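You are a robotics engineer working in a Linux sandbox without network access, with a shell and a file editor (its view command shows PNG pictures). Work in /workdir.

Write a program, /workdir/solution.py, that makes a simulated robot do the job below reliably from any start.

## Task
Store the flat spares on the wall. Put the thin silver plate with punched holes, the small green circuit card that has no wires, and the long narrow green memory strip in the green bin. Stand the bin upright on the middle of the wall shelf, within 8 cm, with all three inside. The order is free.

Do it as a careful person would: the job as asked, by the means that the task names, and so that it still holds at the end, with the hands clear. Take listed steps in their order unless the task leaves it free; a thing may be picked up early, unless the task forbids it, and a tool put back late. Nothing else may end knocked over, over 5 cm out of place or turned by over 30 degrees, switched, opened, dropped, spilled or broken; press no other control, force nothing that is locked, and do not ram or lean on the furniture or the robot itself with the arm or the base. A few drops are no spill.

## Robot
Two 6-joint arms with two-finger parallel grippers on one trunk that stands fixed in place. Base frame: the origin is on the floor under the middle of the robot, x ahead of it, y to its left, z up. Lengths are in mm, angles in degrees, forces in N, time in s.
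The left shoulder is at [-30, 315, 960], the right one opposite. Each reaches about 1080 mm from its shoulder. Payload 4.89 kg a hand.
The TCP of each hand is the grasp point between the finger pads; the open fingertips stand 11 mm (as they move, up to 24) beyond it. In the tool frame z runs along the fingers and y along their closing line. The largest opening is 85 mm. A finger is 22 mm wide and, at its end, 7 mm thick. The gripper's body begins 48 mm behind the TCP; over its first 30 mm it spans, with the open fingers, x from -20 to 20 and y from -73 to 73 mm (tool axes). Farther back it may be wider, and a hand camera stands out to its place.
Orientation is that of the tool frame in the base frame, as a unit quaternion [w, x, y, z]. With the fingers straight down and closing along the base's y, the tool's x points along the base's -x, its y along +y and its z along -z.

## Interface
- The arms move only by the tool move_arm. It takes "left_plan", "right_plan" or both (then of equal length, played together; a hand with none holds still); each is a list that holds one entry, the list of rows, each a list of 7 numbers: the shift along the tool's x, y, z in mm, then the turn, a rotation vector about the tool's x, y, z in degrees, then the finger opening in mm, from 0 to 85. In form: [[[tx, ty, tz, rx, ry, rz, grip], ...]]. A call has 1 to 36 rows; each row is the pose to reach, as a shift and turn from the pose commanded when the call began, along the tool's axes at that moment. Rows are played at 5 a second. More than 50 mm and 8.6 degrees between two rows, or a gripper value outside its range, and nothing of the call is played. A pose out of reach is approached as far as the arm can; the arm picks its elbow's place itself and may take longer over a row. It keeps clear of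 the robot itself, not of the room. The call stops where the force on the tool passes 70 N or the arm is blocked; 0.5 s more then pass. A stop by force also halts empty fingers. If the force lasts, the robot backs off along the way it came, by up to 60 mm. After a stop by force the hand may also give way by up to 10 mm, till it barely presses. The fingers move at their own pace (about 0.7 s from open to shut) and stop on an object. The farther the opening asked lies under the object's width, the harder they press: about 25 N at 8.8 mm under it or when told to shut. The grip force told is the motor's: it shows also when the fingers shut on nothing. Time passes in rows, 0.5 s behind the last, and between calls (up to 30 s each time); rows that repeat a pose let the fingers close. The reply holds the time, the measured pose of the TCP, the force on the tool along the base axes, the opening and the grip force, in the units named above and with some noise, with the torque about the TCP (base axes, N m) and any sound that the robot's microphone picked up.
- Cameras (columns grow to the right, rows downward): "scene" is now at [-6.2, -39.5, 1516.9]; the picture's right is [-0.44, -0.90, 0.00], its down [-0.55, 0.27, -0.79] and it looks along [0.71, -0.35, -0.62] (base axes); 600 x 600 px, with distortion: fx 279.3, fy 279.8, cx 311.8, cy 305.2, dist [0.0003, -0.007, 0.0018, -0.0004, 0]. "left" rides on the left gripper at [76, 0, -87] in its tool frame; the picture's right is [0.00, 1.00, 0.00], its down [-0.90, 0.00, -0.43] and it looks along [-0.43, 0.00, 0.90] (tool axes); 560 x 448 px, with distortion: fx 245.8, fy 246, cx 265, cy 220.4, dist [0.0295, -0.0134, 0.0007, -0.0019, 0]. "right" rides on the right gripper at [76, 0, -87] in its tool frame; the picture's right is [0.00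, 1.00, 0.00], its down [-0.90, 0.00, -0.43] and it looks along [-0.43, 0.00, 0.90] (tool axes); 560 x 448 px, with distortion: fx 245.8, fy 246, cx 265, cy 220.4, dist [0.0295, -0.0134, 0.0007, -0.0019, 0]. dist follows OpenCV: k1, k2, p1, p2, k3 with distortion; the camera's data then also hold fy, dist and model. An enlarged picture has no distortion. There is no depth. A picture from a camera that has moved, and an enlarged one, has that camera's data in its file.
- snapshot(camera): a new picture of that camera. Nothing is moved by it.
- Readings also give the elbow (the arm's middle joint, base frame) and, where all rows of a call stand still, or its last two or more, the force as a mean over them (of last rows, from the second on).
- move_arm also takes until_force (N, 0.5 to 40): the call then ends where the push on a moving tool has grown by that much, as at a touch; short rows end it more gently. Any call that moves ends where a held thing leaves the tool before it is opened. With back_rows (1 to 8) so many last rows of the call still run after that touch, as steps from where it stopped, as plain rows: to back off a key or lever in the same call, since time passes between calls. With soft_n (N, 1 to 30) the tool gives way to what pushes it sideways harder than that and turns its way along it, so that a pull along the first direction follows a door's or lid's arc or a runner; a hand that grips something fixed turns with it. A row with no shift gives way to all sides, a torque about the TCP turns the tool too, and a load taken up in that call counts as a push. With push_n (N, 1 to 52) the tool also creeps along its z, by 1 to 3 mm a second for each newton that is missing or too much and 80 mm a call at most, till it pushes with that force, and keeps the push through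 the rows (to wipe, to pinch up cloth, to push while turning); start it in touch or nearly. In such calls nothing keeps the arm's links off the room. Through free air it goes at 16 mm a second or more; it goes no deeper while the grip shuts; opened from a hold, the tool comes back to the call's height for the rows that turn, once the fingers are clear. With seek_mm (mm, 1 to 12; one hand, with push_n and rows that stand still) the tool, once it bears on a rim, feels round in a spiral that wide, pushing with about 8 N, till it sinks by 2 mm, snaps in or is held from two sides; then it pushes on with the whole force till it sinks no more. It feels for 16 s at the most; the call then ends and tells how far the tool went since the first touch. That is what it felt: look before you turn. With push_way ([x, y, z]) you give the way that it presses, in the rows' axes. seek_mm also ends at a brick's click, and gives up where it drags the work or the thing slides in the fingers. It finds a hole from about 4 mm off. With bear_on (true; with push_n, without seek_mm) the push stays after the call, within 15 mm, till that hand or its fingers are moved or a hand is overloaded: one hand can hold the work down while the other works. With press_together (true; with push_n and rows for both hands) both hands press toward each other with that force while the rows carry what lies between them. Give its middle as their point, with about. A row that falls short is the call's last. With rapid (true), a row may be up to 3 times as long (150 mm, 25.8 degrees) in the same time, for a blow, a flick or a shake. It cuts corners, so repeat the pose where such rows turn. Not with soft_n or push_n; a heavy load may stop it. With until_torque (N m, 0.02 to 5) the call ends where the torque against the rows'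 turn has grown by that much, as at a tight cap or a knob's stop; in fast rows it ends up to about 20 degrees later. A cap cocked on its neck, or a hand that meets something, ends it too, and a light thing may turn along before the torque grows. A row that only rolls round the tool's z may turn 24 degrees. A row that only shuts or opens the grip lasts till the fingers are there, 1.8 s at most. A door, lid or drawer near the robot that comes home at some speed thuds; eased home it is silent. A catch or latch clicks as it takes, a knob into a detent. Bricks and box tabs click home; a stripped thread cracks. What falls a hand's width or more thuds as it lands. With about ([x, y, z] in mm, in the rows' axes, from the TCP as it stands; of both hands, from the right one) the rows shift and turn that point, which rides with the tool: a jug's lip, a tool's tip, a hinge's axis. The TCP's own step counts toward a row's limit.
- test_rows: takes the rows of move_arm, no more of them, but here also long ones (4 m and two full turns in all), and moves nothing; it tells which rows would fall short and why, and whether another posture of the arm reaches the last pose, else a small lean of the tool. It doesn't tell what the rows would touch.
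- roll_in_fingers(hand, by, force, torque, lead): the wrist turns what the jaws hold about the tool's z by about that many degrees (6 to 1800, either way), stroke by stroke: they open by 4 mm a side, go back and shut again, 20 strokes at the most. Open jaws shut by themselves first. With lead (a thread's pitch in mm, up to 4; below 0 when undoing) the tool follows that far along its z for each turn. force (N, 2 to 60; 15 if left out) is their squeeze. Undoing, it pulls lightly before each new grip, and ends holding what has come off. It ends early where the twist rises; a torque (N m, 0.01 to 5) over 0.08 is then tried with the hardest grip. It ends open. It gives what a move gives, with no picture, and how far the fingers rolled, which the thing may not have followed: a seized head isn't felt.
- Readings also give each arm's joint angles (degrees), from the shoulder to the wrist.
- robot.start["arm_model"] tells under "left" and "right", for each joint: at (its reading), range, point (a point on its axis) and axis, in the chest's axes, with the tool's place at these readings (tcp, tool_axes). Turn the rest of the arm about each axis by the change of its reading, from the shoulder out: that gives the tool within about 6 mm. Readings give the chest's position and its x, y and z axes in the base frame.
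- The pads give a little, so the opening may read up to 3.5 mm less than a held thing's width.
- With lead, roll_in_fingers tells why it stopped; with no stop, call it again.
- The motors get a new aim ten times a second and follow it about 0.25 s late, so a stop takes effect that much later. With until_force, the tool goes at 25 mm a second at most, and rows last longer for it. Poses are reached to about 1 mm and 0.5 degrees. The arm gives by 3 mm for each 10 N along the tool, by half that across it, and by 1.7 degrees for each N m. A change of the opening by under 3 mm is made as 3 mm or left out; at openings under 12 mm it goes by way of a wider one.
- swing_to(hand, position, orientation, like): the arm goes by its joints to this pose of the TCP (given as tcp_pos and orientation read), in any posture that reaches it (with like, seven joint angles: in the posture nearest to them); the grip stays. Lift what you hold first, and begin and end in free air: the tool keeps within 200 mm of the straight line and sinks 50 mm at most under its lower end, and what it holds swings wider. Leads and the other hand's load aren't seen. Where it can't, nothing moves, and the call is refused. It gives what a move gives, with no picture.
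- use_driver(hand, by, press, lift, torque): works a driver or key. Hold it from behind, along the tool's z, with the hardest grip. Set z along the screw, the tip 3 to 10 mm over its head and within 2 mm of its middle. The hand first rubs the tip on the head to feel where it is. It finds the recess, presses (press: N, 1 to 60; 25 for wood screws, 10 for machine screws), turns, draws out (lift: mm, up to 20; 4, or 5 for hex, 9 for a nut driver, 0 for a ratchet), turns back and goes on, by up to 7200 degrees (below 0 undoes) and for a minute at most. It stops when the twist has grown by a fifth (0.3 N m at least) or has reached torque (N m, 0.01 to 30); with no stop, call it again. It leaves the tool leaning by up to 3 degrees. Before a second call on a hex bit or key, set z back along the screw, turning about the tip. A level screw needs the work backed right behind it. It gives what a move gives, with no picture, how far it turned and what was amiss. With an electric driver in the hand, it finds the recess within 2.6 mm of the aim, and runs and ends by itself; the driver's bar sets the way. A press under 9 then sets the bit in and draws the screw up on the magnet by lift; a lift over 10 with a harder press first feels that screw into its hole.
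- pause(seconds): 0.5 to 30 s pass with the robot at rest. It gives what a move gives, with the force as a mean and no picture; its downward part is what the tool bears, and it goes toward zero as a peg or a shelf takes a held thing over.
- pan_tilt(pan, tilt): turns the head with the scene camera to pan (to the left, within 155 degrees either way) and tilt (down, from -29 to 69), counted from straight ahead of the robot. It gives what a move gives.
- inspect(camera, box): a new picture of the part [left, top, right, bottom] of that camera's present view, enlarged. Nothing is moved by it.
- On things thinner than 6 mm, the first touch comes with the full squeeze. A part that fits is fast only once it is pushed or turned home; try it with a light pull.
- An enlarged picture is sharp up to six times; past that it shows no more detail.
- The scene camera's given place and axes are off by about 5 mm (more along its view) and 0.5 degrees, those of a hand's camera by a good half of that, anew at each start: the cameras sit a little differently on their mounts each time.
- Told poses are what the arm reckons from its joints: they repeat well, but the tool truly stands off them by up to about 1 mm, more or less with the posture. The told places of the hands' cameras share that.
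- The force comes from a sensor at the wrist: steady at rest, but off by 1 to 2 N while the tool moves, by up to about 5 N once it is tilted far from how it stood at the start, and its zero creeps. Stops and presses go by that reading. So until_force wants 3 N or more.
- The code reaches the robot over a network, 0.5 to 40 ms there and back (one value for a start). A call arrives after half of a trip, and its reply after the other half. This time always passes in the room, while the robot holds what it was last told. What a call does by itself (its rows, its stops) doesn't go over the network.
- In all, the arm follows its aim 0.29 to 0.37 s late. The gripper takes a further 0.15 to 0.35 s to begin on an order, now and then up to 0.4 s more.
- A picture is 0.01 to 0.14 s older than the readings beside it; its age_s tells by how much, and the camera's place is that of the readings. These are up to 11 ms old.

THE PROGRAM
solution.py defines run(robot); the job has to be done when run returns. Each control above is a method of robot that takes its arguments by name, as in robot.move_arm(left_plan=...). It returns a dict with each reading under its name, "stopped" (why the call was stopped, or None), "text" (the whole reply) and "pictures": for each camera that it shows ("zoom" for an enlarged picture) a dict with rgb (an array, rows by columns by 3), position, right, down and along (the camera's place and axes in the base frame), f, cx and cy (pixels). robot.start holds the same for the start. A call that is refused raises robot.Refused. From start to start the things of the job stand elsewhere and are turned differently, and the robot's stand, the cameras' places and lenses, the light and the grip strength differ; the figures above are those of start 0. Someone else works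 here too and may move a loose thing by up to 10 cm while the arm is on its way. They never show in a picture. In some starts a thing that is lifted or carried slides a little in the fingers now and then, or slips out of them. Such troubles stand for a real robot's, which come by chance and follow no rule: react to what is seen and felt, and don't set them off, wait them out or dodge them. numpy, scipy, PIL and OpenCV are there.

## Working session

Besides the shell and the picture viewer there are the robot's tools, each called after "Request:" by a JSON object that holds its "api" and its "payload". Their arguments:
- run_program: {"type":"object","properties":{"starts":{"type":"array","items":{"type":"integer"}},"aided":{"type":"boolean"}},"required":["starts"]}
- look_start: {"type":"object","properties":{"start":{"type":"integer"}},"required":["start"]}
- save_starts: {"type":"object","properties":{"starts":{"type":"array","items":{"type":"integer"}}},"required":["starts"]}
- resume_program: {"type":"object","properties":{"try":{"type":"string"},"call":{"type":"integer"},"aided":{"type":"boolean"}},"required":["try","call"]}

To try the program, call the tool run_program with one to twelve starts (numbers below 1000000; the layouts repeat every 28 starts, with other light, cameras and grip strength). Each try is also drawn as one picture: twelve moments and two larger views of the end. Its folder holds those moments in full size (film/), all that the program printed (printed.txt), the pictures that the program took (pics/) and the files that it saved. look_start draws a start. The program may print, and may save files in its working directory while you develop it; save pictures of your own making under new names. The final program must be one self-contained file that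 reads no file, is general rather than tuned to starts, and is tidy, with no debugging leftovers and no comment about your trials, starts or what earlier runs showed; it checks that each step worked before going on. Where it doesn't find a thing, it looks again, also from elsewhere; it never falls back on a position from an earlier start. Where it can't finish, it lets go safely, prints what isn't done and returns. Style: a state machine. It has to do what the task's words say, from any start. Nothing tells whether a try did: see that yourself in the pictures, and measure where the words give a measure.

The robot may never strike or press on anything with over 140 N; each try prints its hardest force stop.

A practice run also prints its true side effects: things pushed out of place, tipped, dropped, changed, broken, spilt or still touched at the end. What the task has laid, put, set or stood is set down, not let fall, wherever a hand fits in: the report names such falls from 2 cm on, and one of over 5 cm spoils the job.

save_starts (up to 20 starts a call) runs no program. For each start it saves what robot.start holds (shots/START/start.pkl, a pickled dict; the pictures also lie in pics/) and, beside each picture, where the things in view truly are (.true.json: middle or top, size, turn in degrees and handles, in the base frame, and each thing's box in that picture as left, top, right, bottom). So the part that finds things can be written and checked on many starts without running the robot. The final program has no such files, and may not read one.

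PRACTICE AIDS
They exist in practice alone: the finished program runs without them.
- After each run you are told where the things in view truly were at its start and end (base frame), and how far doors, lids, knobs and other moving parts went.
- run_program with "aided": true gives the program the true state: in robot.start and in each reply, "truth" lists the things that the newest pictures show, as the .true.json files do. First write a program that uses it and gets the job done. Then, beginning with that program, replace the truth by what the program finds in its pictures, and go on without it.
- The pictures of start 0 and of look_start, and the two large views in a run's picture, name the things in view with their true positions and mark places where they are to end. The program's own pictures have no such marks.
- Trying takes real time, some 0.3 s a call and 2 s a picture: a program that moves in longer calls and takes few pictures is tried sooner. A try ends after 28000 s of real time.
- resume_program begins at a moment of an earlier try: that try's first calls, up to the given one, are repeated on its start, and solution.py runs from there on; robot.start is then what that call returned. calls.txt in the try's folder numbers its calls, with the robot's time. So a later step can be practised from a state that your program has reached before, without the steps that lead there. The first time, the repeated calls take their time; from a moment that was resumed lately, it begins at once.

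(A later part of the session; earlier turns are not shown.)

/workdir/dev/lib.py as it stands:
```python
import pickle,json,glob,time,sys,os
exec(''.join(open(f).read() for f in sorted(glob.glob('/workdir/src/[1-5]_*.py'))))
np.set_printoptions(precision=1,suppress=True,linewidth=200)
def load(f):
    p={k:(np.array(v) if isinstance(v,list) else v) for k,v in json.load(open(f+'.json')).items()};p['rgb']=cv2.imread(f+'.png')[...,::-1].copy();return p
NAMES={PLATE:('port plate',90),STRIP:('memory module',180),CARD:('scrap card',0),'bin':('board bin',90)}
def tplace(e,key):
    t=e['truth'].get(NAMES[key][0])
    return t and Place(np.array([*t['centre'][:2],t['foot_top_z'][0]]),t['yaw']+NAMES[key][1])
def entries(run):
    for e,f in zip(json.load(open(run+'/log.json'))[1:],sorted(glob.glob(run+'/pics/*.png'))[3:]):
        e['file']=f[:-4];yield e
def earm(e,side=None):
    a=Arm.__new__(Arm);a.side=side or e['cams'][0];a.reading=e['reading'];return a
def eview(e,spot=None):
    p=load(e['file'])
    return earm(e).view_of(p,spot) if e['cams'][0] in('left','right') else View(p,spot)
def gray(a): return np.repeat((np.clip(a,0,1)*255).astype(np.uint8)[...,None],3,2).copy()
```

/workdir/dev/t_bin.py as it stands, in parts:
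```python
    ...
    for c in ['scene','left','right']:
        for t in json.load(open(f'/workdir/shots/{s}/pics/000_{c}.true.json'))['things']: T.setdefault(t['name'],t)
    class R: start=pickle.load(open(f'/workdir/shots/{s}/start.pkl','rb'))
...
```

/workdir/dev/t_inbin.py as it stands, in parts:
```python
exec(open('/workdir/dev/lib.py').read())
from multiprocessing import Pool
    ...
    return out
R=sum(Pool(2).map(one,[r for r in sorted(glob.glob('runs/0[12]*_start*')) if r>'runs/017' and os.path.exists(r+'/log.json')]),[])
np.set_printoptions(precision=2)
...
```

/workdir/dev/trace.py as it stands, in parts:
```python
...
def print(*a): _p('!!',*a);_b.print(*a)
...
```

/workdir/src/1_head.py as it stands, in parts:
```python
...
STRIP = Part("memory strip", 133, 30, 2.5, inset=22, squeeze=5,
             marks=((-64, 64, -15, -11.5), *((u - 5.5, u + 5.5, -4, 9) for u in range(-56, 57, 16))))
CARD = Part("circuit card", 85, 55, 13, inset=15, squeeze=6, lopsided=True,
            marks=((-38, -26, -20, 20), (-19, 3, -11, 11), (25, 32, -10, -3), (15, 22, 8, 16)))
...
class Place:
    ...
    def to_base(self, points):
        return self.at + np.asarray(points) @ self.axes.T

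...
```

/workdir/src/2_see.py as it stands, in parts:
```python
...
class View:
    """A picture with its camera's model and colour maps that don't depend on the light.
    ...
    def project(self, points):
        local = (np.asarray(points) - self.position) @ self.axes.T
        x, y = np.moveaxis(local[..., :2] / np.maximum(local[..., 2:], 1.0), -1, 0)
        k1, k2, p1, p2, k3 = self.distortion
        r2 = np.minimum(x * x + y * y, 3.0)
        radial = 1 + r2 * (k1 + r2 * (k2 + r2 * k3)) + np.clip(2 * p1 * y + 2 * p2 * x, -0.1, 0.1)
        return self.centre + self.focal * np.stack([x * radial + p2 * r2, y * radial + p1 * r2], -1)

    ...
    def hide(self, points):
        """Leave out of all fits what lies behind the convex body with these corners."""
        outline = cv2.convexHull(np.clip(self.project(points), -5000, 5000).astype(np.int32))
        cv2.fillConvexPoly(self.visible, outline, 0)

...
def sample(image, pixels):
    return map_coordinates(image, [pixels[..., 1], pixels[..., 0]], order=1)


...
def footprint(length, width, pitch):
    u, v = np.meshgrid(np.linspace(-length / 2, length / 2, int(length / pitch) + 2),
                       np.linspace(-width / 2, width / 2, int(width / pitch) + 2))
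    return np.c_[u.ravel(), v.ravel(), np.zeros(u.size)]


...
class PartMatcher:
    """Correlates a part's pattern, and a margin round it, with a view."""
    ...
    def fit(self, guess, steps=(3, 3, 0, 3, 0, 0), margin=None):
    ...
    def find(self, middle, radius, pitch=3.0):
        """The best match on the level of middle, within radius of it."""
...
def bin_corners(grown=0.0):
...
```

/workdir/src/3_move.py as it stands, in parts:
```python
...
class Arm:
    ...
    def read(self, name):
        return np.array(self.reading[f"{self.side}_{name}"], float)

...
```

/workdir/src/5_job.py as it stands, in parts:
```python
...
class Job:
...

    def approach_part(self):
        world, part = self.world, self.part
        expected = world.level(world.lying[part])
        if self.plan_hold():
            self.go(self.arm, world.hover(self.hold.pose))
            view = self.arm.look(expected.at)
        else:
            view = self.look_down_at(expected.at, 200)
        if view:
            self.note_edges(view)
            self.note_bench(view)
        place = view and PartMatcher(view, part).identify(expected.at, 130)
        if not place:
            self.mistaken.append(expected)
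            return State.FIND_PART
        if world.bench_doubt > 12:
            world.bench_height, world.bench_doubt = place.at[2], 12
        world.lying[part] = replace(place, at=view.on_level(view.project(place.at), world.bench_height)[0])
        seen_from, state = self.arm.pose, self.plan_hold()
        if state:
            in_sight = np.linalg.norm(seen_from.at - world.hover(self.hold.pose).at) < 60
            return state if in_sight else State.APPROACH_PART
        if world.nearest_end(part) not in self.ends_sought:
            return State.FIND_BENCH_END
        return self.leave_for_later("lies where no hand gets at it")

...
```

```bash
cd /workdir && cat > dev/t_colour.py <<'E'
exec(open('/workdir/dev/lib.py').read())
from multiprocessing import Pool
cv2.setNumThreads(1)
new=View.colour_of
def old(self,part,in_bin): return np.clip(self.green/0.25,0,1)
def one(run):
    out=[];done=Counter()
    log=json.load(open(run+'/log.json'))
    first=[dict(log[0],file=run+'/pics/000_'+c,cams=[c],state='first') for c in('left','right')]
    for e in first+list(entries(run)):
        for part in (STRIP,CARD):
            far=e['state']=='first'
            if not far and (e['state']!='approach_part '+part.name or done[part]>1): continue
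            t=tplace(e,part);b=tplace(e,'bin') or tplace(log[0],'bin')
            if not t: continue
            done[part]+=not far;sc=[]
            for f in (old,new):
                View.colour_of=f
                v=eview(e,None if far else t.at);v.hide(b.to_base(bin_corners(5)))
                if sample(v.visible,v.project(t.to_base(footprint(part.length,part.width,10)))).mean()<0.9: break
                m=PartMatcher(v,part);p=m.find(t.at,20)
                if not far: p=m.fit(p,(3,3,5,3,0,0))
                mk=m.fit(p,(1,1,0,1,0,0),margin=0).score
                v.hide(t.to_base(footprint(part.length+10,part.width+10,200)));m=PartMatcher(v,part)
                q=m.find(b.at,600) if far else m.find(t.at,250)
                sc+=[p.score,mk,q.score]
            else: out.append((part.name,far,sc))
    return out
R=sum(Pool(2).map(one,[r for r in sorted(glob.glob('runs/0[12]*_start*')) if r>'runs/018' and os.path.exists(r+'/log.json')]),[])
np.set_printoptions(precision=2)
for p in (STRIP,CARD):
    for far in (1,0):
        A=[r[2] for r in R if r[0]==p.name and r[1]==far]
        print(p.name,'far' if far else 'near',len(A),'cols: old true, marks, false | new\n',np.percentile(A,(0,10,50,100),axis=0))
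E
time python3 dev/t_colour.py
```

```text
memory strip far 62 cols: old true, marks, false | new
 [[0.75 0.34 0.5  0.73 0.39 0.44]
 [0.78 0.45 0.51 0.76 0.46 0.46]
 [0.81 0.52 0.57 0.81 0.57 0.53]
 [0.89 0.76 0.65 0.88 0.77 0.68]]
memory strip near 62 cols: old true, marks, false | new
 [[0.82 0.66 0.08 0.85 0.74 0.04]
 [0.86 0.73 0.22 0.89 0.79 0.14]
 [0.88 0.78 0.36 0.91 0.84 0.36]
 [0.9  0.81 0.65 0.94 0.89 0.66]]
circuit card far 63 cols: old true, marks, false | new
 [[0.78 0.59 0.48 0.72 0.6  0.5 ]
 [0.81 0.61 0.5  0.81 0.64 0.52]
 [0.83 0.68 0.57 0.84 0.71 0.6 ]
 [0.87 0.74 0.68 0.88 0.79 0.75]]
circuit card near 58 cols: old true, marks, false | new
 [[0.86 0.73 0.04 0.85 0.72 0.01]
 [0.87 0.75 0.08 0.86 0.74 0.03]
 [0.88 0.77 0.23 0.87 0.76 0.07]
 [0.9  0.81 0.48 0.89 0.8  0.48]]
real	6m1.879s
user	10m54.271s
sys	0m2.037s
```

```bash
cd /workdir && wc -l src/*.py && cat build.sh && cat src/1_head.py && cat src/4_plan.py
```

```text
  129 src/1_head.py
  310 src/2_see.py
  282 src/3_move.py
  325 src/4_plan.py
  543 src/5_job.py
 1589 total
#!/bin/bash
# build.sh [final]
cd /workdir; cat src/[1-5]_*.py > solution.py; [ "$1" = final ] || cat dev/trace.py >> solution.py; python3 -m py_compile solution.py && wc -l solution.py
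"""Put three flat spares in the green bin and stand the bin on the middle of the wall shelf.

The fingers can't get under a thing that lies flat, and a hold on its bare edge is too slight to
carry it by. So each part is first drawn to an edge of the bench, and taken where it juts out.

Lengths are in mm, angles in degrees, forces in N; places are in the robot's base frame.
The file runs from seeing (View, find_*, fit_*) over moving (Kinematics, Arm) and planning
(Planner) to the state machine (Job).
"""
from collections import Counter
from dataclasses import dataclass, replace
from enum import Enum, auto
from functools import cached_property, lru_cache
from itertools import islice, product

import cv2
import numpy as np
from scipy.ndimage import binary_closing, binary_opening, map_coordinates
from scipy.optimize import minimize
from scipy.spatial.transform import Rotation


# ------------------------------------------------------------------ the things of the job

@dataclass(frozen=True)
class Part:
    """A flat spare, with u along it and v across it, both from its middle."""
    name: str
    length: float
    width: float
    height: float
    inset: float            # of its middle from the bench's edge, as it juts over it
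    squeeze: float          # how far under the width the fingers are told to shut
    marks: tuple            # its holes or components, as (u0, u1, v0, v1)
    silver: bool = False
    lopsided: bool = False  # its weight is toward -u, so that end has to stay on the bench


PLATE = Part("silver plate", 158, 48, 3, inset=22, squeeze=6, silver=True,
             marks=((-67, -55, -17, -4), (-67, -55, 4, 17), (-41, 11, -17, -4), (-41, -9, 4, 17),
                    (24, 38, -15, 16), (49, 64, -15, 16)))
STRIP = Part("memory strip", 133, 30, 2.5, inset=22, squeeze=5,
             marks=((-64, 64, -15, -11.5), *((u - 5.5, u + 5.5, -4, 9) for u in range(-56, 57, 16))))
CARD = Part("circuit card", 85, 55, 13, inset=15, squeeze=6, lopsided=True,
            marks=((-38, -26, -20, 20), (-19, 3, -11, 11), (25, 32, -10, -3), (15, 22, 8, 16)))
PARTS = (PLATE, STRIP, CARD)

BIN_LENGTH, BIN_WIDTH, BIN_HEIGHT, BIN_WALL, BIN_CORNER = 200, 150, 85, 3, 12
SHELF_LENGTH, SHELF_DEPTH, SHELF_THICKNESS = 600, 200, 18
USUAL_BENCH_HEIGHT = 750  # only seeds the fit that measures the bench


# ------------------------------------------------------------------ geometry

UP = np.array([0.0, 0.0, 1.0])


def turn(axis, angle):
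    return Rotation.from_euler(axis, angle, degrees=True).as_matrix()


def wrap(angle, period=360):
    return (angle + period / 2) % period - period / 2


def heading(angle):
    return np.array([np.cos(np.radians(angle)), np.sin(np.radians(angle)), 0.0])


def bearing(vector):
    return float(np.degrees(np.arctan2(vector[1], vector[0])))


@dataclass(frozen=True)
class Place:
    """Where a thing lies: the middle of its underside, the way its length points, its tilts."""
    at: np.ndarray
    yaw: float
    pitch: float = 0.0
    roll: float = 0.0
    score: float = 0.0

    @cached_property
    def axes(self):
        return turn("ZYX", (self.yaw, self.pitch, self.roll))

    @property
    def tilt(self):
        return float(np.hypot(self.pitch, self.roll))

    def to_base(self, points):
        return self.at + np.asarray(points) @ self.axes.T

    def to_local(self, points):
        return (np.asarray(points) - self.at) @ self.axes

    def near(self, other, distance, angle):
        return (np.linalg.norm((self.at - other.at)[:2]) < distance
                and abs(wrap(self.yaw - other.yaw, 180)) < angle)


@dataclass(frozen=True)
class Edge(Place):
    """A place on an edge of the bench, with its second axis pointing in over the bench."""
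    stretch: tuple = ()  # from where to where along it the edge has been seen

    def inset(self, points):
        return self.to_local(points)[..., 1]

    def joined_to(self, known):
        """This sighting of the edge, with the stretch of an earlier one added."""
        ends = [*self.stretch, *(self.to_local(known.to_base((end, 0, 0)))[0] for end in known.stretch)]
        return replace(self, stretch=(min(ends), max(ends)))


def climb(score, place, steps):
    """The best-scoring place near the given one. Steps: x, y, z, yaw, pitch, roll; 0 holds one."""
    simplex = np.array([row for row in np.diag(np.array(steps, float)) if row.any()])

    def varied(amounts):
        change = amounts @ simplex
        return Place(place.at + change[:3], *(change[3:] + (place.yaw, place.pitch, place.roll)))

    start = np.vstack([np.zeros(len(simplex)), np.eye(len(simplex))])
    best = minimize(lambda amounts: -score(varied(amounts)), start[0], method="Nelder-Mead",
                    options=dict(initial_simplex=start, xatol=0.03, fatol=1e-4))
    return replace(varied(best.x), score=-best.fun)


# ------------------------------------------------------------------ planning

LOOK_LEAN = 25      # has the hand's camera look straight down
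FINGER_PLAY = 16    # opening beyond a part's width as the fingers go down beside it
RELEASE_PLAY = 6    # the same, as they let go of it in the bin
SKIM = 3            # of a part over the bench as it is drawn along
SAFE_INSET = 100    # of a part's middle from the bench's edge, as it is lifted high
EDGE_ROOM = 90      # free along that edge, to either side of a part that juts over it
EDGE_GAP = 6        # between the edge and the fingers,
EDGE_DEPTH = 19     # which reach that far below the part
LAY_DIP = 8         # a part is tipped that much as it is laid, to bring its free end down
WALL_OPENING = 32   # as the fingers go over the bin's wall
SHELF_HOP = 35      # of the carried bin over the shelf
TIGHT = 32          # a way that costs more has little room to spare
LEFT, FRONT, RIGHT = -1, 0, 1  # sides of the bench
SPOT_IN_BIN = {PLATE: 0, STRIP: -8, CARD: 35}


def box_gap(points, place, length, width, height):
    """The least distance of the points from a box that stands at place; under 0 inside it."""
    beyond = abs(place.to_local(points) - height / 2 * UP) - np.array([length, width, height]) / 2
    return float(np.min(np.linalg.norm(np.maximum(beyond, 0), axis=1) + np.minimum(beyond.max(axis=1), 0)))


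def gap_inside_bin(points, place):
    """The least distance from the bin's walls of points that reach into it."""
    u, v, z = place.to_local(points).T
    to_wall = np.minimum(BIN_LENGTH / 2 - abs(u), BIN_WIDTH / 2 - abs(v)) - BIN_WALL
    return float(np.min(np.maximum(to_wall, z - BIN_HEIGHT)))


def glide(stations):
    """Places along the way through the stations, the first among them."""
    places = stations[:1]
    for a, b in zip(stations, stations[1:]):
        count = int(max(np.linalg.norm(b.at - a.at) / 30, abs(b.yaw - a.yaw) / 16)) + 1
        places += [Place(a.at + share * (b.at - a.at), a.yaw + share * (b.yaw - a.yaw))
                   for share in np.linspace(0, 1, count + 1)[1:]]
    return places


@dataclass(frozen=True)
class Way:
    """A way to do a step: its cost, the arm, the poses that it must reach, and the step's plan."""
    cost: float
    arm: Arm
    poses: list
    plan: object


@dataclass(frozen=True)
class Hold:
    """How a hand takes hold of a part that lies at place, and the places that it takes it through."""
    place: Place
    pose: Pose
    opening: float
    stations: tuple = ()

    def pose_at(self, place):
        return self.pose.riding(self.place, place)

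    @property
    def end(self):
        return self.pose_at(self.stations[-1])

    def overhang(self, part):
        """How far the part's free end is from the fingers."""
        return np.linalg.norm((self.place.at - self.pose.at)[:2]) + part.length / 2


@dataclass(frozen=True)
class BinCarry:
    """The poses by which one hand takes the bin by an end wall and stands it on the shelf."""
    grip: Pose
    lifted: Pose
    stand: Pose

    @property
    def approach(self):
        return self.grip.drawn_back(40).shifted(45 * UP)

    @property
    def over_shelf(self):
        return self.stand.shifted(SHELF_HOP * UP)

    @property
    def poses(self):
        return [self.approach, self.grip, self.lifted, self.over_shelf, self.stand, self.stand.drawn_back(100)]


class World:
    """What has been seen and felt so far."""

    def __init__(self):
        self.bench_height = USUAL_BENCH_HEIGHT
        self.bench_doubt = 30
        self.bench = BenchMap()
        self.edges = {}       # side: that edge of the bench
        self.bin = None
        self.shelf = None
        self.lying = {}       # part: its place on the bench
        self.stored = set()   # the parts seen in the bin
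        self.misses = []      # poses from which the fingers got no hold
        self.shelved = False

    def note_edge(self, side, edge):
        self.edges[side] = edge.joined_to(self.edges.get(side, edge))

    def nearest_end(self, part):
        return RIGHT if self.shelf.to_local(self.lying[part].at)[0] > 0 else LEFT

    def on_bench(self, point):
        return np.r_[point[:2], self.bench_height]

    def level(self, place):
        return replace(place, at=self.on_bench(place.at), pitch=0.0, roll=0.0)

    def hover(self, pose):
        return pose.at_height(self.bench_height + TRAVEL_HEIGHT)

    def aloft(self, pose, overhang):
        """The pose raised till a held part clears the bin's rim even if it swings down."""
        return pose.at_height(self.bench_height + BIN_HEIGHT + overhang + 35)

    @property
    def bin_is_up(self):
        return self.bin.at[2] > self.shelf.at[2] - BIN_HEIGHT

    def shelf_gap(self, points):
        """The least distance of the points from the shelf, its brackets and the room below them."""
        return box_gap(points + 300 * UP, self.shelf, SHELF_LENGTH + 20, SHELF_DEPTH + 20, 300)

    def gap(self, points, but=None):
        """The least distance of the points from the shelf, the bin and the loose parts."""
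        gaps = [self.shelf_gap(points), box_gap(points, self.level(self.bin), BIN_LENGTH, BIN_WIDTH, BIN_HEIGHT)]
        gaps += [box_gap(points, self.level(place), part.length, part.width, part.height)
                 for part, place in self.lying.items() if part != but]
        return min(gaps)

    def inset(self, points):
        """How far each point is in from the nearest edge of the bench."""
        return np.min([edge.inset(points) for edge in self.edges.values()], axis=0)

    def clutter(self, points):
        """The share of the points that lies neither over bare bench nor beyond an edge."""
        return float(np.mean(~self.bench.is_bare(points) & (self.inset(points) > 15)))


class Planner:
    """Lists the ways to do each step."""

    def __init__(self, world, arms):
        self.world, self.arms = world, arms

    @staticmethod
    def ways(arms, poses, plan, cost=0.0):
        """A way for each arm that reaches the poses. Tight joints, turning and waking an arm add cost."""
        for arm in arms if cost < np.inf else ():
            slack = min(map(arm.kinematics.slack, poses))
            if slack > 0:
                turning = abs(wrap(poses[0].yaw - arm.pose.yaw)) / 60
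                yield Way(cost + max(0, 6 - slack) + turning + 4 * arm.rests, arm, poses, plan)

    def crowding(self, pose, opening, part):
        """A cost for how tight it is round a hand that is down on the bench; infinite if it won't fit."""
        if any(pose.is_like(miss) for miss in self.world.misses):
            return np.inf
        points = pose.to_base(hand_points(opening))
        gap = self.world.gap(points, but=part)
        low = points[points[:, 2] < self.world.bench_height + BIN_HEIGHT]
        return np.inf if gap < 5 else max(0, 15 - gap) + 8 * self.world.clutter(low)

    def lookouts(self, spot, height, side):
        """Poses that have a hand's camera look straight down at a spot.

        The hand is best kept toward the wall; at an end of the bench, out beyond that end.
        """
        best = self.world.shelf.yaw + 90 - 90 * side
        for yaw in range(0, 360, 30):
            pose = Pose(self.world.on_bench(spot) + height * UP + 32 * heading(yaw), yaw, LOOK_LEAN)
            if self.world.shelf_gap(pose.to_base(hand_points(WIDE_OPEN))) > 60:
                yield from self.ways(self.arms, [pose], pose, abs(wrap(yaw - best)) / 25)

    def opening_for(self, part):
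        """How wide the fingers go down beside the part; wider after each miss."""
        return min(part.width + FINGER_PLAY + 5 * min(len(self.world.misses), 2), WIDE_OPEN)

    def edge_grips(self, part, place):
        """(cost, pose) with the pads reaching below the part where it juts over an edge of the bench."""
        for edge, gap, lean in product(self.world.edges.values(), (EDGE_GAP, EDGE_GAP + 6), (0, 10, 20)):
            skew = wrap(place.yaw - edge.yaw - 90, 180)
            yaw, slant = edge.yaw + 90 + skew, np.radians(abs(skew))
            back = (edge.inset(place.at) + gap) / np.cos(slant) + (part.width / 2 + 15) * np.tan(slant)
            room = min((edge.to_local(place.at)[0] - edge.stretch) * (1, -1))
            if abs(skew) < 15 and back < min(part.length / 2 - 15, 2 * part.inset) and room > EDGE_ROOM - 15:
                back += EDGE_DEPTH * np.tan(np.radians(lean))
                corner = place.at - back * heading(yaw) - EDGE_DEPTH * UP
                yield (gap + lean) / 4, Pose.corner_on(corner, yaw, lean, part.width)

    def part_grips(self, part, place):
        """Holds deep enough to carry the part by; they take it in from the edges as it leaves the bench."""
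        world, opening = self.world, self.opening_for(part)
        inward = sum(max(0, SAFE_INSET - edge.inset(place.at)) * heading(edge.yaw + 90)
                     for edge in world.edges.values())
        stations = Place(place.at + 25 * UP, place.yaw), Place(place.at + inward + 45 * UP, place.yaw)
        for cost, pose in self.edge_grips(part, place):
            hold = Hold(place, pose, opening, stations)
            cost += max(self.crowding(pose, opening, part), self.crowding(hold.end, part.width, part))
            poses = [world.hover(pose), pose, hold.end, world.aloft(hold.end, hold.overhang(part))]
            for way in self.ways(self.arms, poses, hold, cost):
                if any(self.part_lays(way.arm, part, hold)):
                    yield way

    def part_lays(self, arm, part, hold):
        """Poses that have the held part, or the fingers below it, on the bin's floor."""
        place = self.world.level(self.world.bin)
        room = int((BIN_LENGTH - part.length) / 2 - BIN_WALL - 10)
        for about, spot in product((0, 180), range(-room, room + 1, 5)):
            lay = hold.pose_at(Place(place.to_base((spot, 0, BIN_WALL + EDGE_DEPTH)), place.yaw + about))
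            lay = replace(lay, lean=lay.lean + LAY_DIP)
            gap = gap_inside_bin(lay.to_base(hand_points(part.width + RELEASE_PLAY) * (1, 0, 1)), place)
            if gap > 4:
                cost = abs(spot - SPOT_IN_BIN[part]) / 10 + max(0, 12 - gap)
                yield from self.ways([arm], [self.world.aloft(lay, hold.overhang(part)), lay], lay, cost)

    def is_clear(self, part, path):
        """Whether the part can be drawn along the bench through these places."""
        body = footprint(part.length, part.width, 12) + UP
        swept = np.vstack([place.to_base(body) for place in path[1:]])
        fresh = swept[np.any(abs(path[0].to_local(swept)) > body.max(axis=0) + 12, axis=1)]
        return (self.world.gap(swept, but=part) > min(4, self.world.gap(path[0].to_base(body), but=part) - 1)
                and (len(fresh) < 20 or self.world.clutter(fresh) < 0.3))

    def jutting_places(self, part):
        """(cost, place) wherever the part could be gripped as it juts over an edge."""
        places = [Place(self.world.on_bench(edge.to_base((spot, part.inset, 0))), edge.yaw - 90)
                  for edge in self.world.edges.values()
                  for spot in np.arange(edge.stretch[0] + EDGE_ROOM, edge.stretch[1] - EDGE_ROOM, 25)]
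        costs = [min((way.cost for way in self.part_grips(part, place)), default=np.inf) for place in places]
        return [(cost, place) for cost, place in zip(costs, places) if cost < np.inf]

    def pinches(self, part, place):
        """The best ways to set the pads' corners on the bench, to either side of the part."""
        opening, ways = self.opening_for(part), []
        for about, lean, eighths in product((0, 180), (25, 15, 35, -15, -25), range(-2, 3)):
            spot = place.to_base((eighths * part.length / 8, 0, 0))
            if self.world.inset(spot) > 12:
                pose = Pose.corner_on(spot, place.yaw + about, lean, opening)
                cost = self.crowding(pose, opening, part) + abs(abs(lean) - 25) / 5 + 2 * (lean < 0) + 5 * abs(eighths)
                ways += self.ways(self.arms, [self.world.hover(pose), pose], Hold(place, pose, opening), cost)
        return sorted(ways, key=lambda way: way.cost)[:30]

    def part_tracks(self, part, place, targets):
        """(cost, stations) that take the part to a target; it is turned before it gets to the edge."""
        period = 360 if part.lopsided else 180
        for cost, target in targets:
            swing = wrap(target.yaw - place.yaw, period)
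            for yaw in (place.yaw + swing, place.yaw + swing - np.copysign(period, swing)):
                short, goal = Place(target.to_base((-25, 0, 0)), yaw), Place(target.at, yaw)
                length = np.linalg.norm(goal.at - place.at) / 40 + abs(yaw - place.yaw) / 30
                for middle in (Place((place.at + short.at) / 2, yaw), Place(short.at, place.yaw)):
                    yield cost + length, (middle, short, goal)

    def part_shifts(self, part, place, targets=None):
        """Pinches on the part's long edges that draw it along the bench till it juts over an edge."""
        pinches = self.pinches(part, place)
        if not pinches:
            return
        tracks = self.part_tracks(part, place, self.jutting_places(part) if targets is None else targets)
        for cost, stations in sorted(tracks, key=lambda track: track[0]):
            path = glide([place, *stations])
            for pinch in pinches if self.is_clear(part, path) else ():
                hold = replace(pinch.plan, stations=stations)
                if all(pinch.arm.kinematics.slack(hold.pose_at(station)) > 1 for station in reversed(path)):
                    poses = [hold.pose_at(station) for station in path]
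                    tight = max(self.crowding(pose, hold.opening, part) for pose in poses[1:])
                    poses = [self.world.hover(poses[0]), *poses, self.world.hover(poses[-1])]
                    way = next(self.ways([pinch.arm], poses, hold, pinch.cost + cost + tight), None)
                    if way:
                        yield way
                        break

    def part_slides(self, part, place):
        """Presses with shut fingertips that slide the part to where the fingers can get round it."""
        targets = self.jutting_places(part)
        for distance, way in product((35, 60, 90, 130, 180), range(0, 360, 30)):
            goal = Place(place.at + distance * heading(way), place.yaw)
            if not (self.world.inset(goal.at) > 40 and self.is_clear(part, glide([place, goal]))
                    and any(self.part_shifts(part, goal, targets))):
                continue
            presses = []
            for yaw, lean in product(range(0, 360, 30), (10, 25, 45, -25)):
                hold = Hold(place, Pose.corner_on(place.at + 2 * UP, place.yaw + yaw, lean, 0), 0, (goal,))
                poses = [self.world.hover(hold.pose), hold.pose, hold.end, self.world.hover(hold.end)]
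                tight = max(self.crowding(pose, 0, part) for pose in poses[1:3])
                presses += self.ways(self.arms, poses, hold, tight + distance / 30 + abs(lean - 10) / 20)
            yield from sorted(presses, key=lambda way: way.cost)[:3]

    def wall_lookouts(self, arm, spot):
        """Poses high up near the arm's base that have its camera look toward a spot on the wall."""
        base = arm.kinematics.base
        yaw = bearing(spot - base)
        for radius in (480, 520):
            pose = Pose(base + radius * heading(yaw) + 490 * UP, yaw, -48)
            yield from self.ways([arm], [pose], pose, radius / 10)

    def bin_carries(self):
        """Ways to carry the bin. The hand leans along the gripped wall: that reaches the shelf."""
        world, shelf = self.world, self.world.shelf
        source = world.bin if world.bin_is_up else world.level(world.bin)
        along, away, _ = shelf.to_local(source.at)
        rises = [away] if world.bin_is_up else [min(away, -260), -260]
        leans = [sign * lean for sign in (-1, 1) for lean in range(25, 60, 5)]
        for skew, end, side, lean, about, rise in product((0, -8, 8), (-1, 1), (-90, 90), leans, (0, 180), rises):
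            sine, cosine = np.sin(np.radians(lean)), np.cos(np.radians(lean))
            depth = 48 * cosine - 20 * abs(sine) - 5  # keeps the gripper's body off the rim
            wall = source.to_base((end * (BIN_LENGTH - BIN_WALL) / 2, 0, BIN_HEIGHT - depth))
            grip = Pose(wall + 6 * sine * heading(source.yaw + side), source.yaw + side, lean)
            lifted = Place(shelf.to_base((along, rise, SHELF_HOP)), source.yaw)
            target = Place(shelf.to_base((0, -1.5 * abs(skew), 0)), shelf.yaw + about + skew)
            carry = BinCarry(grip, grip.riding(source, lifted), grip.riding(source, target))
            cost = abs(abs(lean) - 35) / 5 + abs(rise - away) / 70 + abs(skew)
            yield from self.ways(self.arms, carry.poses, carry, cost)
```

```bash
cd /workdir && cat src/5_job.py
```

```text
# ------------------------------------------------------------------ the state machine

class State(Enum):
    FIND_SHELF = auto()
    SURVEY = auto()
    FIND_BIN = auto()
    CHOOSE_PART = auto()
    FIND_PART = auto()
    MEASURE_EDGE = auto()
    FIND_BENCH_END = auto()
    APPROACH_PART = auto()
    SLIDE_PART = auto()
    SHIFT_PART = auto()
    GRIP_PART = auto()
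    CARRY_PART = auto()
    LAY_PART = auto()
    CHECK_PART = auto()
    CHECK_CONTENTS = auto()
    APPROACH_BIN = auto()
    GRIP_BIN = auto()
    CARRY_BIN = auto()
    STAND_BIN = auto()
    CHECK_BIN = auto()
    RECOVER = auto()
    FINISH = auto()


MOST_VISITS = 10  # of one state in one round
MOST_ROUNDS = 4   # of tries at one part
MOST_TROUBLES = 6


class Job:
    """Each state is the method of its name: it does one step, checks it and gives the next state."""

    def __init__(self, robot):
        self.robot = robot
        self.world = World()
        self.arms = [Arm(robot, "left"), Arm(robot, "right")]
        for arm, other in zip(self.arms, reversed(self.arms)):
            arm.kinematics.keep_off(other.kinematics)
        self.planner = Planner(self.world, self.arms)
        self.first_views = [arm.view_of(robot.start["pictures"][arm.side]) for arm in self.arms]
        self.arm = self.arms[1]   # the one at work
        self.part = None          # the part being stored
        self.hold = None          # how it is taken,
        self.lay = None           # and laid down
        self.carry = None         # how the bin is carried
        self.way_back = None      # for the thing in the hand: poses over and at a place for it, its overhang
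        self.mistaken = []        # places where a closer look didn't show the part
        self.put_off = Counter()  # how often each part has been left for later
        self.ends_sought = set()  # the sides on which the bench's end has been looked for
        self.bin_fell = False

    def run(self):
        state, visits, troubles = State.FIND_SHELF, Counter(), 0
        while state:
            visit = state, self.part, self.put_off[self.part]
            visits[visit] += 1
            if visits[visit] > MOST_VISITS:
                state = self.leave_for_later("has taken too many tries") if self.part else State.FINISH
            try:
                state = getattr(self, state.name.lower())()
            except (Blocked, self.robot.Refused) as trouble:
                print(f"{state.name}: {trouble}")
                troubles += 1
                if state == State.FINISH:
                    break
                state = State.RECOVER if troubles < MOST_TROUBLES else State.FINISH
        self.report()

    def report(self):
        undone = [f"the {part.name} wasn't seen in the bin" for part in PARTS if part not in self.world.stored]
        if not self.world.shelved:
            undone.append("the bin doesn't stand on the middle of the shelf")
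        print("Not done: " + "; ".join(undone) if undone else "Done: all three spares are in the bin on the shelf.")

    # ---- shared steps: moving

    def rise(self, arm):
        hover = self.world.hover(arm.pose)
        if arm.pose.at[2] < hover.at[2] - 20 and not (arm.move(hover) or arm.move(hover)):
            raise Blocked(f"the {arm.side} hand can't rise")

    def go(self, arm, pose, opening=WIDE_OPEN):
        """Take an empty hand up and over to a pose."""
        self.rise(arm)
        arm.opening = opening
        if not arm.travel(pose):
            raise Blocked(f"the {arm.side} hand didn't get through")

    def park(self, but=None):
        for arm in self.arms:
            if arm is not but and not arm.rests:
                self.go(arm, arm.kinematics.rest)

    def pick(self, ways, batch=200, dearest=np.inf):
        """The plan of a cheap way that the robot can go, or None. Its arm is put to work."""
        for _ in range(5):
            choice = [way for way in islice(ways, batch) if way.cost < dearest]
            for way in sorted(choice, key=lambda way: way.cost)[:10]:
                self.park(but=way.arm)
                if way.arm.can_visit(way.poses):
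                    self.arm = way.arm
                    return way.plan
        return None

    def put_back(self):
        """Set whatever the hand holds down where it came from, and let go of it."""
        arm = self.arm
        if not arm.holds():
            return
        above, down, overhang = self.way_back
        if np.linalg.norm(arm.pose.at - down.at) > 10:
            arm.move(arm.pose.at_height(above.at[2]))
            arm.travel(above, step=25)
        if not arm.set_down(arm.pose.at_height(down.at[2]), 20, overhang) and arm.holds():
            raise Blocked(f"the {arm.side} hand can't set down what it holds")
        arm.set_fingers(min(arm.read("gripper_width") + FINGER_PLAY, WIDE_OPEN))
        arm.move(arm.pose.shifted(60 * UP))

    # ---- shared steps: looking

    def look_down_at(self, spot, height, side=FRONT):
        pose = self.pick(self.planner.lookouts(spot, height, side))
        if pose is None:
            return None
        self.go(self.arm, pose)
        return self.arm.look(self.world.on_bench(spot))

    def look_with_head(self, pan, tilt, bench_spot=None):
        self.park()
        self.robot.pan_tilt(pan=float(np.clip(pan, -150, 150)), tilt=float(tilt))
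        return View(self.robot.snapshot(camera="scene")["pictures"]["scene"], bench_spot)

    def look_at_wall(self, arm, spot):
        """A view toward a spot on the wall from that arm's raised hand; with no arm, from the head."""
        if arm is None:
            return self.look_with_head(bearing(spot), 25)
        pose = self.pick(self.planner.wall_lookouts(arm, spot))
        if pose is None:
            return None
        self.go(arm, pose)
        return arm.look()

    def nearest_first(self, spot):
        return sorted(self.arms, key=lambda arm: np.linalg.norm(arm.kinematics.base - spot))

    def views_of_bench(self, first_spot):
        """Ever more (view, spot) of the bench: round a spot, then all along its front, then from the head."""
        row = [self.world.edges[FRONT].to_base((along, 190, 0)) for along in (0, 280, -280, -560)]
        row.sort(key=lambda spot: np.linalg.norm(spot - first_spot))
        for spot in [first_spot] + row:
            view = self.look_down_at(spot, 280)
            if view:
                yield view, spot
        for spot in row[:2]:
            yield self.look_with_head(bearing(spot), 50, spot), spot

    def note_bin(self, view):
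        """Update the bin's place on the bench from a view; True if the view shows it."""
        known = self.world.bin
        place = known and fit_bin([view], self.world.level(known))
        if not place or place.score < BIN_MATCH:
            place = find_bin(view, self.world.bench_height)
        if not place or place.score < BIN_MATCH:
            return False
        self.world.bin = replace(place, yaw=known.yaw + wrap(place.yaw - known.yaw, 180)) if known else place
        return True

    def note_edges(self, view):
        """Correct the edges whose faces the view shows."""
        world = self.world
        for side, known in world.edges.items():
            seen = known.inset(view.position) < -30 and find_edge(view, world.level(known), 10)
            if seen:
                world.note_edge(side, seen)

    def note_bench(self, view):
        """Update the bench's map from a view, and leave the bin and the floor out of the view."""
        world = self.world
        outline = fit_bin([view], world.level(world.bin))
        view.hide((outline if outline.score > BIN_MATCH else world.level(world.bin)).to_base(bin_corners(5)))
        for edge in world.edges.values():
            view.hide_beyond(world.level(edge))
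        world.bench.update(view, world.bench_height)

    # ---- states: getting to know the room

    def find_shelf(self):
        """Look toward the wall till two cameras agree on where the shelf is."""
        first = find_shelf(View(self.robot.start["pictures"]["scene"]), self.world.bench_height)
        sightings = {None: first} if first else {}
        spot = first.at if first else 1000 * heading(self.robot.start["head pan, tilt"][0])
        for sweep, arm in product((0, -25, 25, -50, 50, 0), (*self.nearest_first(spot), None)):
            view = self.look_at_wall(arm, turn("z", sweep / 5 if sightings else sweep) @ spot)
            shelf = view and find_shelf(view, self.world.bench_height)
            if shelf:
                sightings[arm], spot = shelf, shelf.at
                alike = [other for other in sightings.values() if other.near(shelf, 70, 6)]
                if len(alike) > 1:
                    self.world.shelf = max(alike, key=lambda place: place.score)
                    return State.SURVEY
        print("The wall shelf is nowhere to be seen.")
        return State.FINISH

    def survey(self):
        """Get rough places of the bench's front edge, the bin and the parts."""
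        world, shelf, views = self.world, self.world.shelf, self.first_views
        showing = [view for view in views + [View(self.robot.start["pictures"]["scene"])] if self.note_bin(view)]
        if showing:
            world.bin = fit_bin(showing, world.bin, (1, 1, 1, 0.5, 0, 0))
            world.bench_height = world.bin.at[2]
        guess = Place(world.on_bench(shelf.to_base(shelf.to_local(np.zeros(3)) * (0, 0.6, 0))), shelf.yaw)
        for sweep in (0, 30, -30):
            front = find_edge(self.look_with_head(bearing(guess.at) + sweep, 40, guess.at), guess, 300)
            if front:
                world.note_edge(FRONT, front)
                break
        else:
            print("The bench under the shelf is nowhere to be seen.")
            return State.FINISH
        if not showing:
            return State.FIND_BIN
        for view in views:
            self.note_bench(view)
        for part in PARTS:
            fits = [PartMatcher(view, part).find(world.bin.at, 600) for view in views]
            place = max(fits, key=lambda fit: fit.score)
            if place.score > PART_MATCH:
                world.lying[part] = place
        return State.CHOOSE_PART

    def find_bin(self):
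        middle = self.world.edges[FRONT].to_base((0, 200, 0))
        if any(self.note_bin(view) for view, _ in self.views_of_bench(middle)):
            return State.CHOOSE_PART
        print("The green bin is nowhere to be seen standing on the bench.")
        return State.FINISH

    def choose_part(self):
        world = self.world
        waiting = [part for part in PARTS if part not in world.stored and self.put_off[part] < MOST_ROUNDS]
        self.part = min(waiting, key=lambda part: self.put_off[part], default=None)
        world.misses, self.mistaken = [], []
        if self.part is None:
            return State.CHECK_CONTENTS
        return State.MEASURE_EDGE if self.part in world.lying else State.FIND_PART

    def leave_for_later(self, why):
        print(f"The {self.part.name} {why}.")
        self.put_off[self.part] += 1
        return State.CHOOSE_PART

    # ---- states: a part goes into the bin

    def find_part(self):
        world, part = self.world, self.part
        for view, spot in self.views_of_bench(world.lying.pop(part, world.bin).at):
            self.note_bin(view)
            self.note_bench(view)
            for wrong in self.mistaken[1:]:
                view.hide(world.level(wrong).to_base(footprint(part.length, part.width, part.length)))
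            place = PartMatcher(view, part).find(world.on_bench(spot), 330)
            if place.score > PART_MATCH:
                world.lying[part] = place
                return State.MEASURE_EDGE
        return self.leave_for_later("is nowhere to be seen")

    def measure_edge(self):
        world = self.world
        rough = world.level(world.edges[FRONT])
        along = rough.to_local(world.lying[self.part].at)[0]
        for share, beyond in ((0.6, 60), (0.3, 60), (0, 30)):
            view = self.look_down_at(rough.to_base((share * along, -beyond, 0)), 250)
            front = view and find_edge(view, rough, 50)
            if front:
                world.note_edge(FRONT, front)
                return State.APPROACH_PART
        return self.leave_for_later("can't be gripped, as the bench's edge isn't to be seen")

    def find_bench_end(self):
        """The front edge won't serve: look ever farther out for the bench's end on the part's side."""
        world, front = self.world, self.world.level(self.world.edges[FRONT])
        along, side = front.to_local(world.lying[self.part].at)[0], world.nearest_end(self.part)
        self.ends_sought.add(side)
        for out in (200, 350, 500):
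            spot = front.to_base((along + side * out, 150, 0))
            view = self.look_down_at(spot, 250, side)
            end = view and find_edge(view, Place(spot - side * 120 * heading(front.yaw), front.yaw + 90 * side), 100)
            if end:
                world.note_edge(side, end)
                break
        return State.APPROACH_PART

    def plan_hold(self):
        """Plan how to take hold of the part as it lies; gives the state that does it, or None.

        Tight ways and sliding wait till the other parts have had their turn: that may make room.
        """
        part, place = self.part, self.world.level(self.world.lying[self.part])
        steps = [(State.GRIP_PART, self.planner.part_grips), (State.SHIFT_PART, self.planner.part_shifts)]
        if self.put_off[part]:
            steps.append((State.SLIDE_PART, self.planner.part_slides))
        for state, ways in steps:
            self.hold = self.pick(ways(part, place), batch=12, dearest=np.inf if self.put_off[part] else TIGHT)
            if self.hold:
                return state
        return None

    def approach_part(self):
        world, part = self.world, self.part
        expected = world.level(world.lying[part])
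        if self.plan_hold():
            self.go(self.arm, world.hover(self.hold.pose))
            view = self.arm.look(expected.at)
        else:
            view = self.look_down_at(expected.at, 200)
        if view:
            self.note_edges(view)
            self.note_bench(view)
        place = view and PartMatcher(view, part).identify(expected.at, 130)
        if not place:
            self.mistaken.append(expected)
            return State.FIND_PART
        if world.bench_doubt > 12:
            world.bench_height, world.bench_doubt = place.at[2], 12
        world.lying[part] = replace(place, at=view.on_level(view.project(place.at), world.bench_height)[0])
        seen_from, state = self.arm.pose, self.plan_hold()
        if state:
            in_sight = np.linalg.norm(seen_from.at - world.hover(self.hold.pose).at) < 60
            return state if in_sight else State.APPROACH_PART
        if world.nearest_end(part) not in self.ends_sought:
            return State.FIND_BENCH_END
        return self.leave_for_later("lies where no hand gets at it")

    def reach_down(self):
        """Lower the fingers till they touch; gives how far above the planned pose, or None."""
        arm, hold = self.arm, self.hold
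        self.go(arm, self.world.hover(hold.pose), hold.opening)
        return arm.lower_to_touch(hold.pose, self.world.bench_doubt + 8)

    def hold_missed(self):
        self.world.misses.append(self.hold.pose)
        self.arm.set_fingers(self.hold.opening)
        self.rise(self.arm)
        return State.APPROACH_PART

    def part_in_hand(self):
        pose, hold = self.arm.pose, self.hold
        middle = pose.to_base((hold.place.at - hold.pose.at) @ hold.pose.axes)
        return Place(middle, hold.place.yaw + pose.yaw - hold.pose.yaw)

    def part_drawn_along(self):
        """Expect the part where the hand has taken it, and go and look."""
        self.world.lying[self.part] = self.part_in_hand()
        self.rise(self.arm)
        return State.APPROACH_PART

    def slide_part(self):
        arm, hold = self.arm, self.hold
        early = self.reach_down()
        if early is None or early > self.part.height + self.world.bench_doubt:
            return self.hold_missed()
        arm.press_along(hold.end.at_height(arm.pose.at[2]), 8)
        self.world.misses.append(hold.pose)  # counts only if the part has stayed where it was
        return self.part_drawn_along()

    def shift_part(self):
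        world, arm, part, hold = self.world, self.arm, self.part, self.hold
        early = self.reach_down()
        if early is None or early > world.bench_doubt + 5:
            return self.hold_missed()
        arm.set_fingers(part.width - part.squeeze, press_down=4)
        if not arm.holds(part.width):
            return self.hold_missed()
        world.bench_height, world.bench_doubt = world.bench_height + early, 4
        level = arm.pose.at[2]
        self.way_back = arm.pose, arm.pose, 0
        poses = [hold.pose_at(place).at_height(level + SKIM) for place in glide([hold.place, *hold.stations])]
        arm.pass_through(poses + [hold.end.at_height(level + 2)], step=15)
        arm.set_fingers(hold.opening)
        return self.part_drawn_along()

    def grip_part(self):
        world, arm, part, hold = self.world, self.arm, self.part, self.hold
        self.go(arm, world.hover(hold.pose), hold.opening)
        down = arm.move(hold.pose, step=20, until_force=4)
        if down:
            overhang = hold.overhang(part)
            self.way_back = world.aloft(hold.end, overhang), hold.end.at_height(hold.pose.at[2]), overhang
            arm.set_fingers(part.width - part.squeeze)
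        return State.CARRY_PART if down and arm.holds(part.width) else self.hold_missed()

    def part_lost(self):
        """The part has left the fingers: it is to be looked for in the bin, then under the hand."""
        print(f"The {self.part.name} slipped out of the fingers.")
        self.world.lying[self.part] = self.part_in_hand()
        return State.CHECK_PART

    def carry_part(self):
        world, arm, part = self.world, self.arm, self.part
        above, _, overhang = self.way_back
        arm.pass_through([*map(self.hold.pose_at, self.hold.stations), above], step=20)
        for _ in range(4):
            if not arm.holds():
                return self.part_lost()
            lay, expected = self.pick(self.planner.part_lays(arm, part, self.hold)), world.level(world.bin)
            if lay is None:
                raise Blocked("the bin is out of this hand's reach")
            if arm.pose.at[2] > above.at[2] - 10 and arm.travel(world.aloft(lay, overhang)):
                view = arm.look(expected.at)
                view.hide(self.part_in_hand().to_base(footprint(part.length + 20, part.width + 12, part.length)))
                if self.note_bin(view) and world.bin.near(expected, 20, 8):
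                    self.lay = lay.riding(expected, world.bin)
                    return State.LAY_PART
        raise Blocked("the bin isn't under the hand")

    def lay_part(self):
        world, arm, part = self.world, self.arm, self.part
        pile = sum(other.height for other in world.stored)
        arm.move(self.lay.at_height(arm.pose.at[2]))
        rests = arm.holds() and arm.set_down(self.lay.shifted(pile / 2 * UP), 8 + pile / 2, self.hold.overhang(part))
        if not arm.holds():
            return self.part_lost()
        if not rests:
            raise Blocked(f"the {part.name} didn't come down on the bin's floor")
        arm.move(arm.pose.shifted(UP))
        arm.set_fingers(part.width + RELEASE_PLAY)
        self.rise(arm)
        world.lying[part] = world.bin
        return State.CHECK_PART

    def check_part(self):
        world, part = self.world, self.part
        view = self.look_down_at(world.bin.at, 200)
        if not (view and self.note_bin(view)):
            return State.FIND_BIN
        if not shows_in_bin(view, part, world.bin):
            return State.FIND_PART
        world.stored.add(part)
        del world.lying[part]
        return State.CHOOSE_PART

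    # ---- states: the bin goes onto the shelf

    def check_contents(self):
        """See that the bin is there and that no part has got out of it. After a fall, look all round."""
        world = self.world
        for view, spot in islice(self.views_of_bench(world.bin.at), 4 if self.bin_fell else 1):
            if not self.note_bin(view) and spot is world.bin.at:
                return State.FIND_BIN
            covered = [part for part in world.stored if not shows_in_bin(view, part, world.bin)]
            self.note_bench(view)
            for part in covered:
                place = PartMatcher(view, part).identify(world.on_bench(spot), 300)
                if place:
                    world.stored.remove(part)
                    world.lying[part] = place
                    return State.CHOOSE_PART
        self.bin_fell = False
        return State.APPROACH_BIN

    def approach_bin(self):
        world = self.world
        self.carry = self.pick(self.planner.bin_carries())
        if self.carry is None:
            print("No grip on the bin reaches the shelf.")
            return State.FINISH
        self.go(self.arm, self.carry.approach, WALL_OPENING)
        place = fit_bin([self.arm.look(world.bin.at)], world.bin)
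        if place.score > 0.5 and place.near(world.bin, 18, 8):
            return State.GRIP_BIN
        return State.CHECK_BIN if world.bin_is_up else State.CHECK_CONTENTS

    def grip_bin(self):
        arm, carry = self.arm, self.carry
        if arm.move(carry.grip, until_force=4):
            self.way_back = carry.grip.at_height(carry.lifted.at[2]), carry.grip, 0
            arm.set_fingers(0)
            if arm.holds(BIN_WALL):
                return State.CARRY_BIN
            arm.set_fingers(WALL_OPENING)
        arm.move(carry.approach)
        return State.CHECK_BIN if self.world.bin_is_up else State.CHECK_CONTENTS

    def bin_lost(self):
        print("The bin slipped out of the fingers.")
        self.bin_fell = True
        self.arm.set_fingers(WALL_OPENING)
        self.arm.move(self.arm.pose.drawn_back(80))
        return State.CHECK_BIN

    def carry_bin(self):
        arm, carry = self.arm, self.carry
        short = carry.over_shelf.shifted(-30 * heading(self.world.shelf.yaw + 90))
        there = (arm.move(carry.lifted, step=30) and arm.travel(short, step=30)
                 and arm.move(carry.over_shelf, until_force=6))
        if not arm.holds():
            return self.bin_lost()
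        if not there:
            raise Blocked("the bin didn't get over the shelf")
        return State.STAND_BIN

    def stand_bin(self):
        arm = self.arm
        rests = arm.set_down(self.carry.stand, 25)
        if not arm.holds():
            return self.bin_lost()
        if not rests:
            raise Blocked("the bin didn't come down on the shelf")
        arm.set_fingers(WALL_OPENING)
        arm.move(arm.pose.drawn_back(100), step=15)
        return State.CHECK_BIN

    def check_bin(self):
        world, shelf = self.world, self.world.shelf
        guesses = [Place(shelf.to_base((along, 0, 0)), shelf.yaw) for along in (0, -120, 120)]
        for arm in (*self.nearest_first(shelf.at), None):
            view = self.look_at_wall(arm, shelf.at)
            place = view and max((fit_bin([view], guess) for guess in guesses), key=lambda fit: fit.score)
            if place and place.score > BIN_MATCH:
                world.bin, world.shelved = place, place.near(shelf, 50, 90)
                return State.FINISH if world.shelved else State.APPROACH_BIN
        return State.FIND_BIN

    # ---- states: trouble and the end

    def recover(self):
        self.put_back()
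        self.rise(self.arm)
        if not self.world.edges:
            return State.FIND_SHELF
        return State.CHECK_BIN if self.carry else State.FIND_BIN

    def finish(self):
        self.put_back()
        self.park()
        return None


def run(robot):
    Job(robot).run()
```

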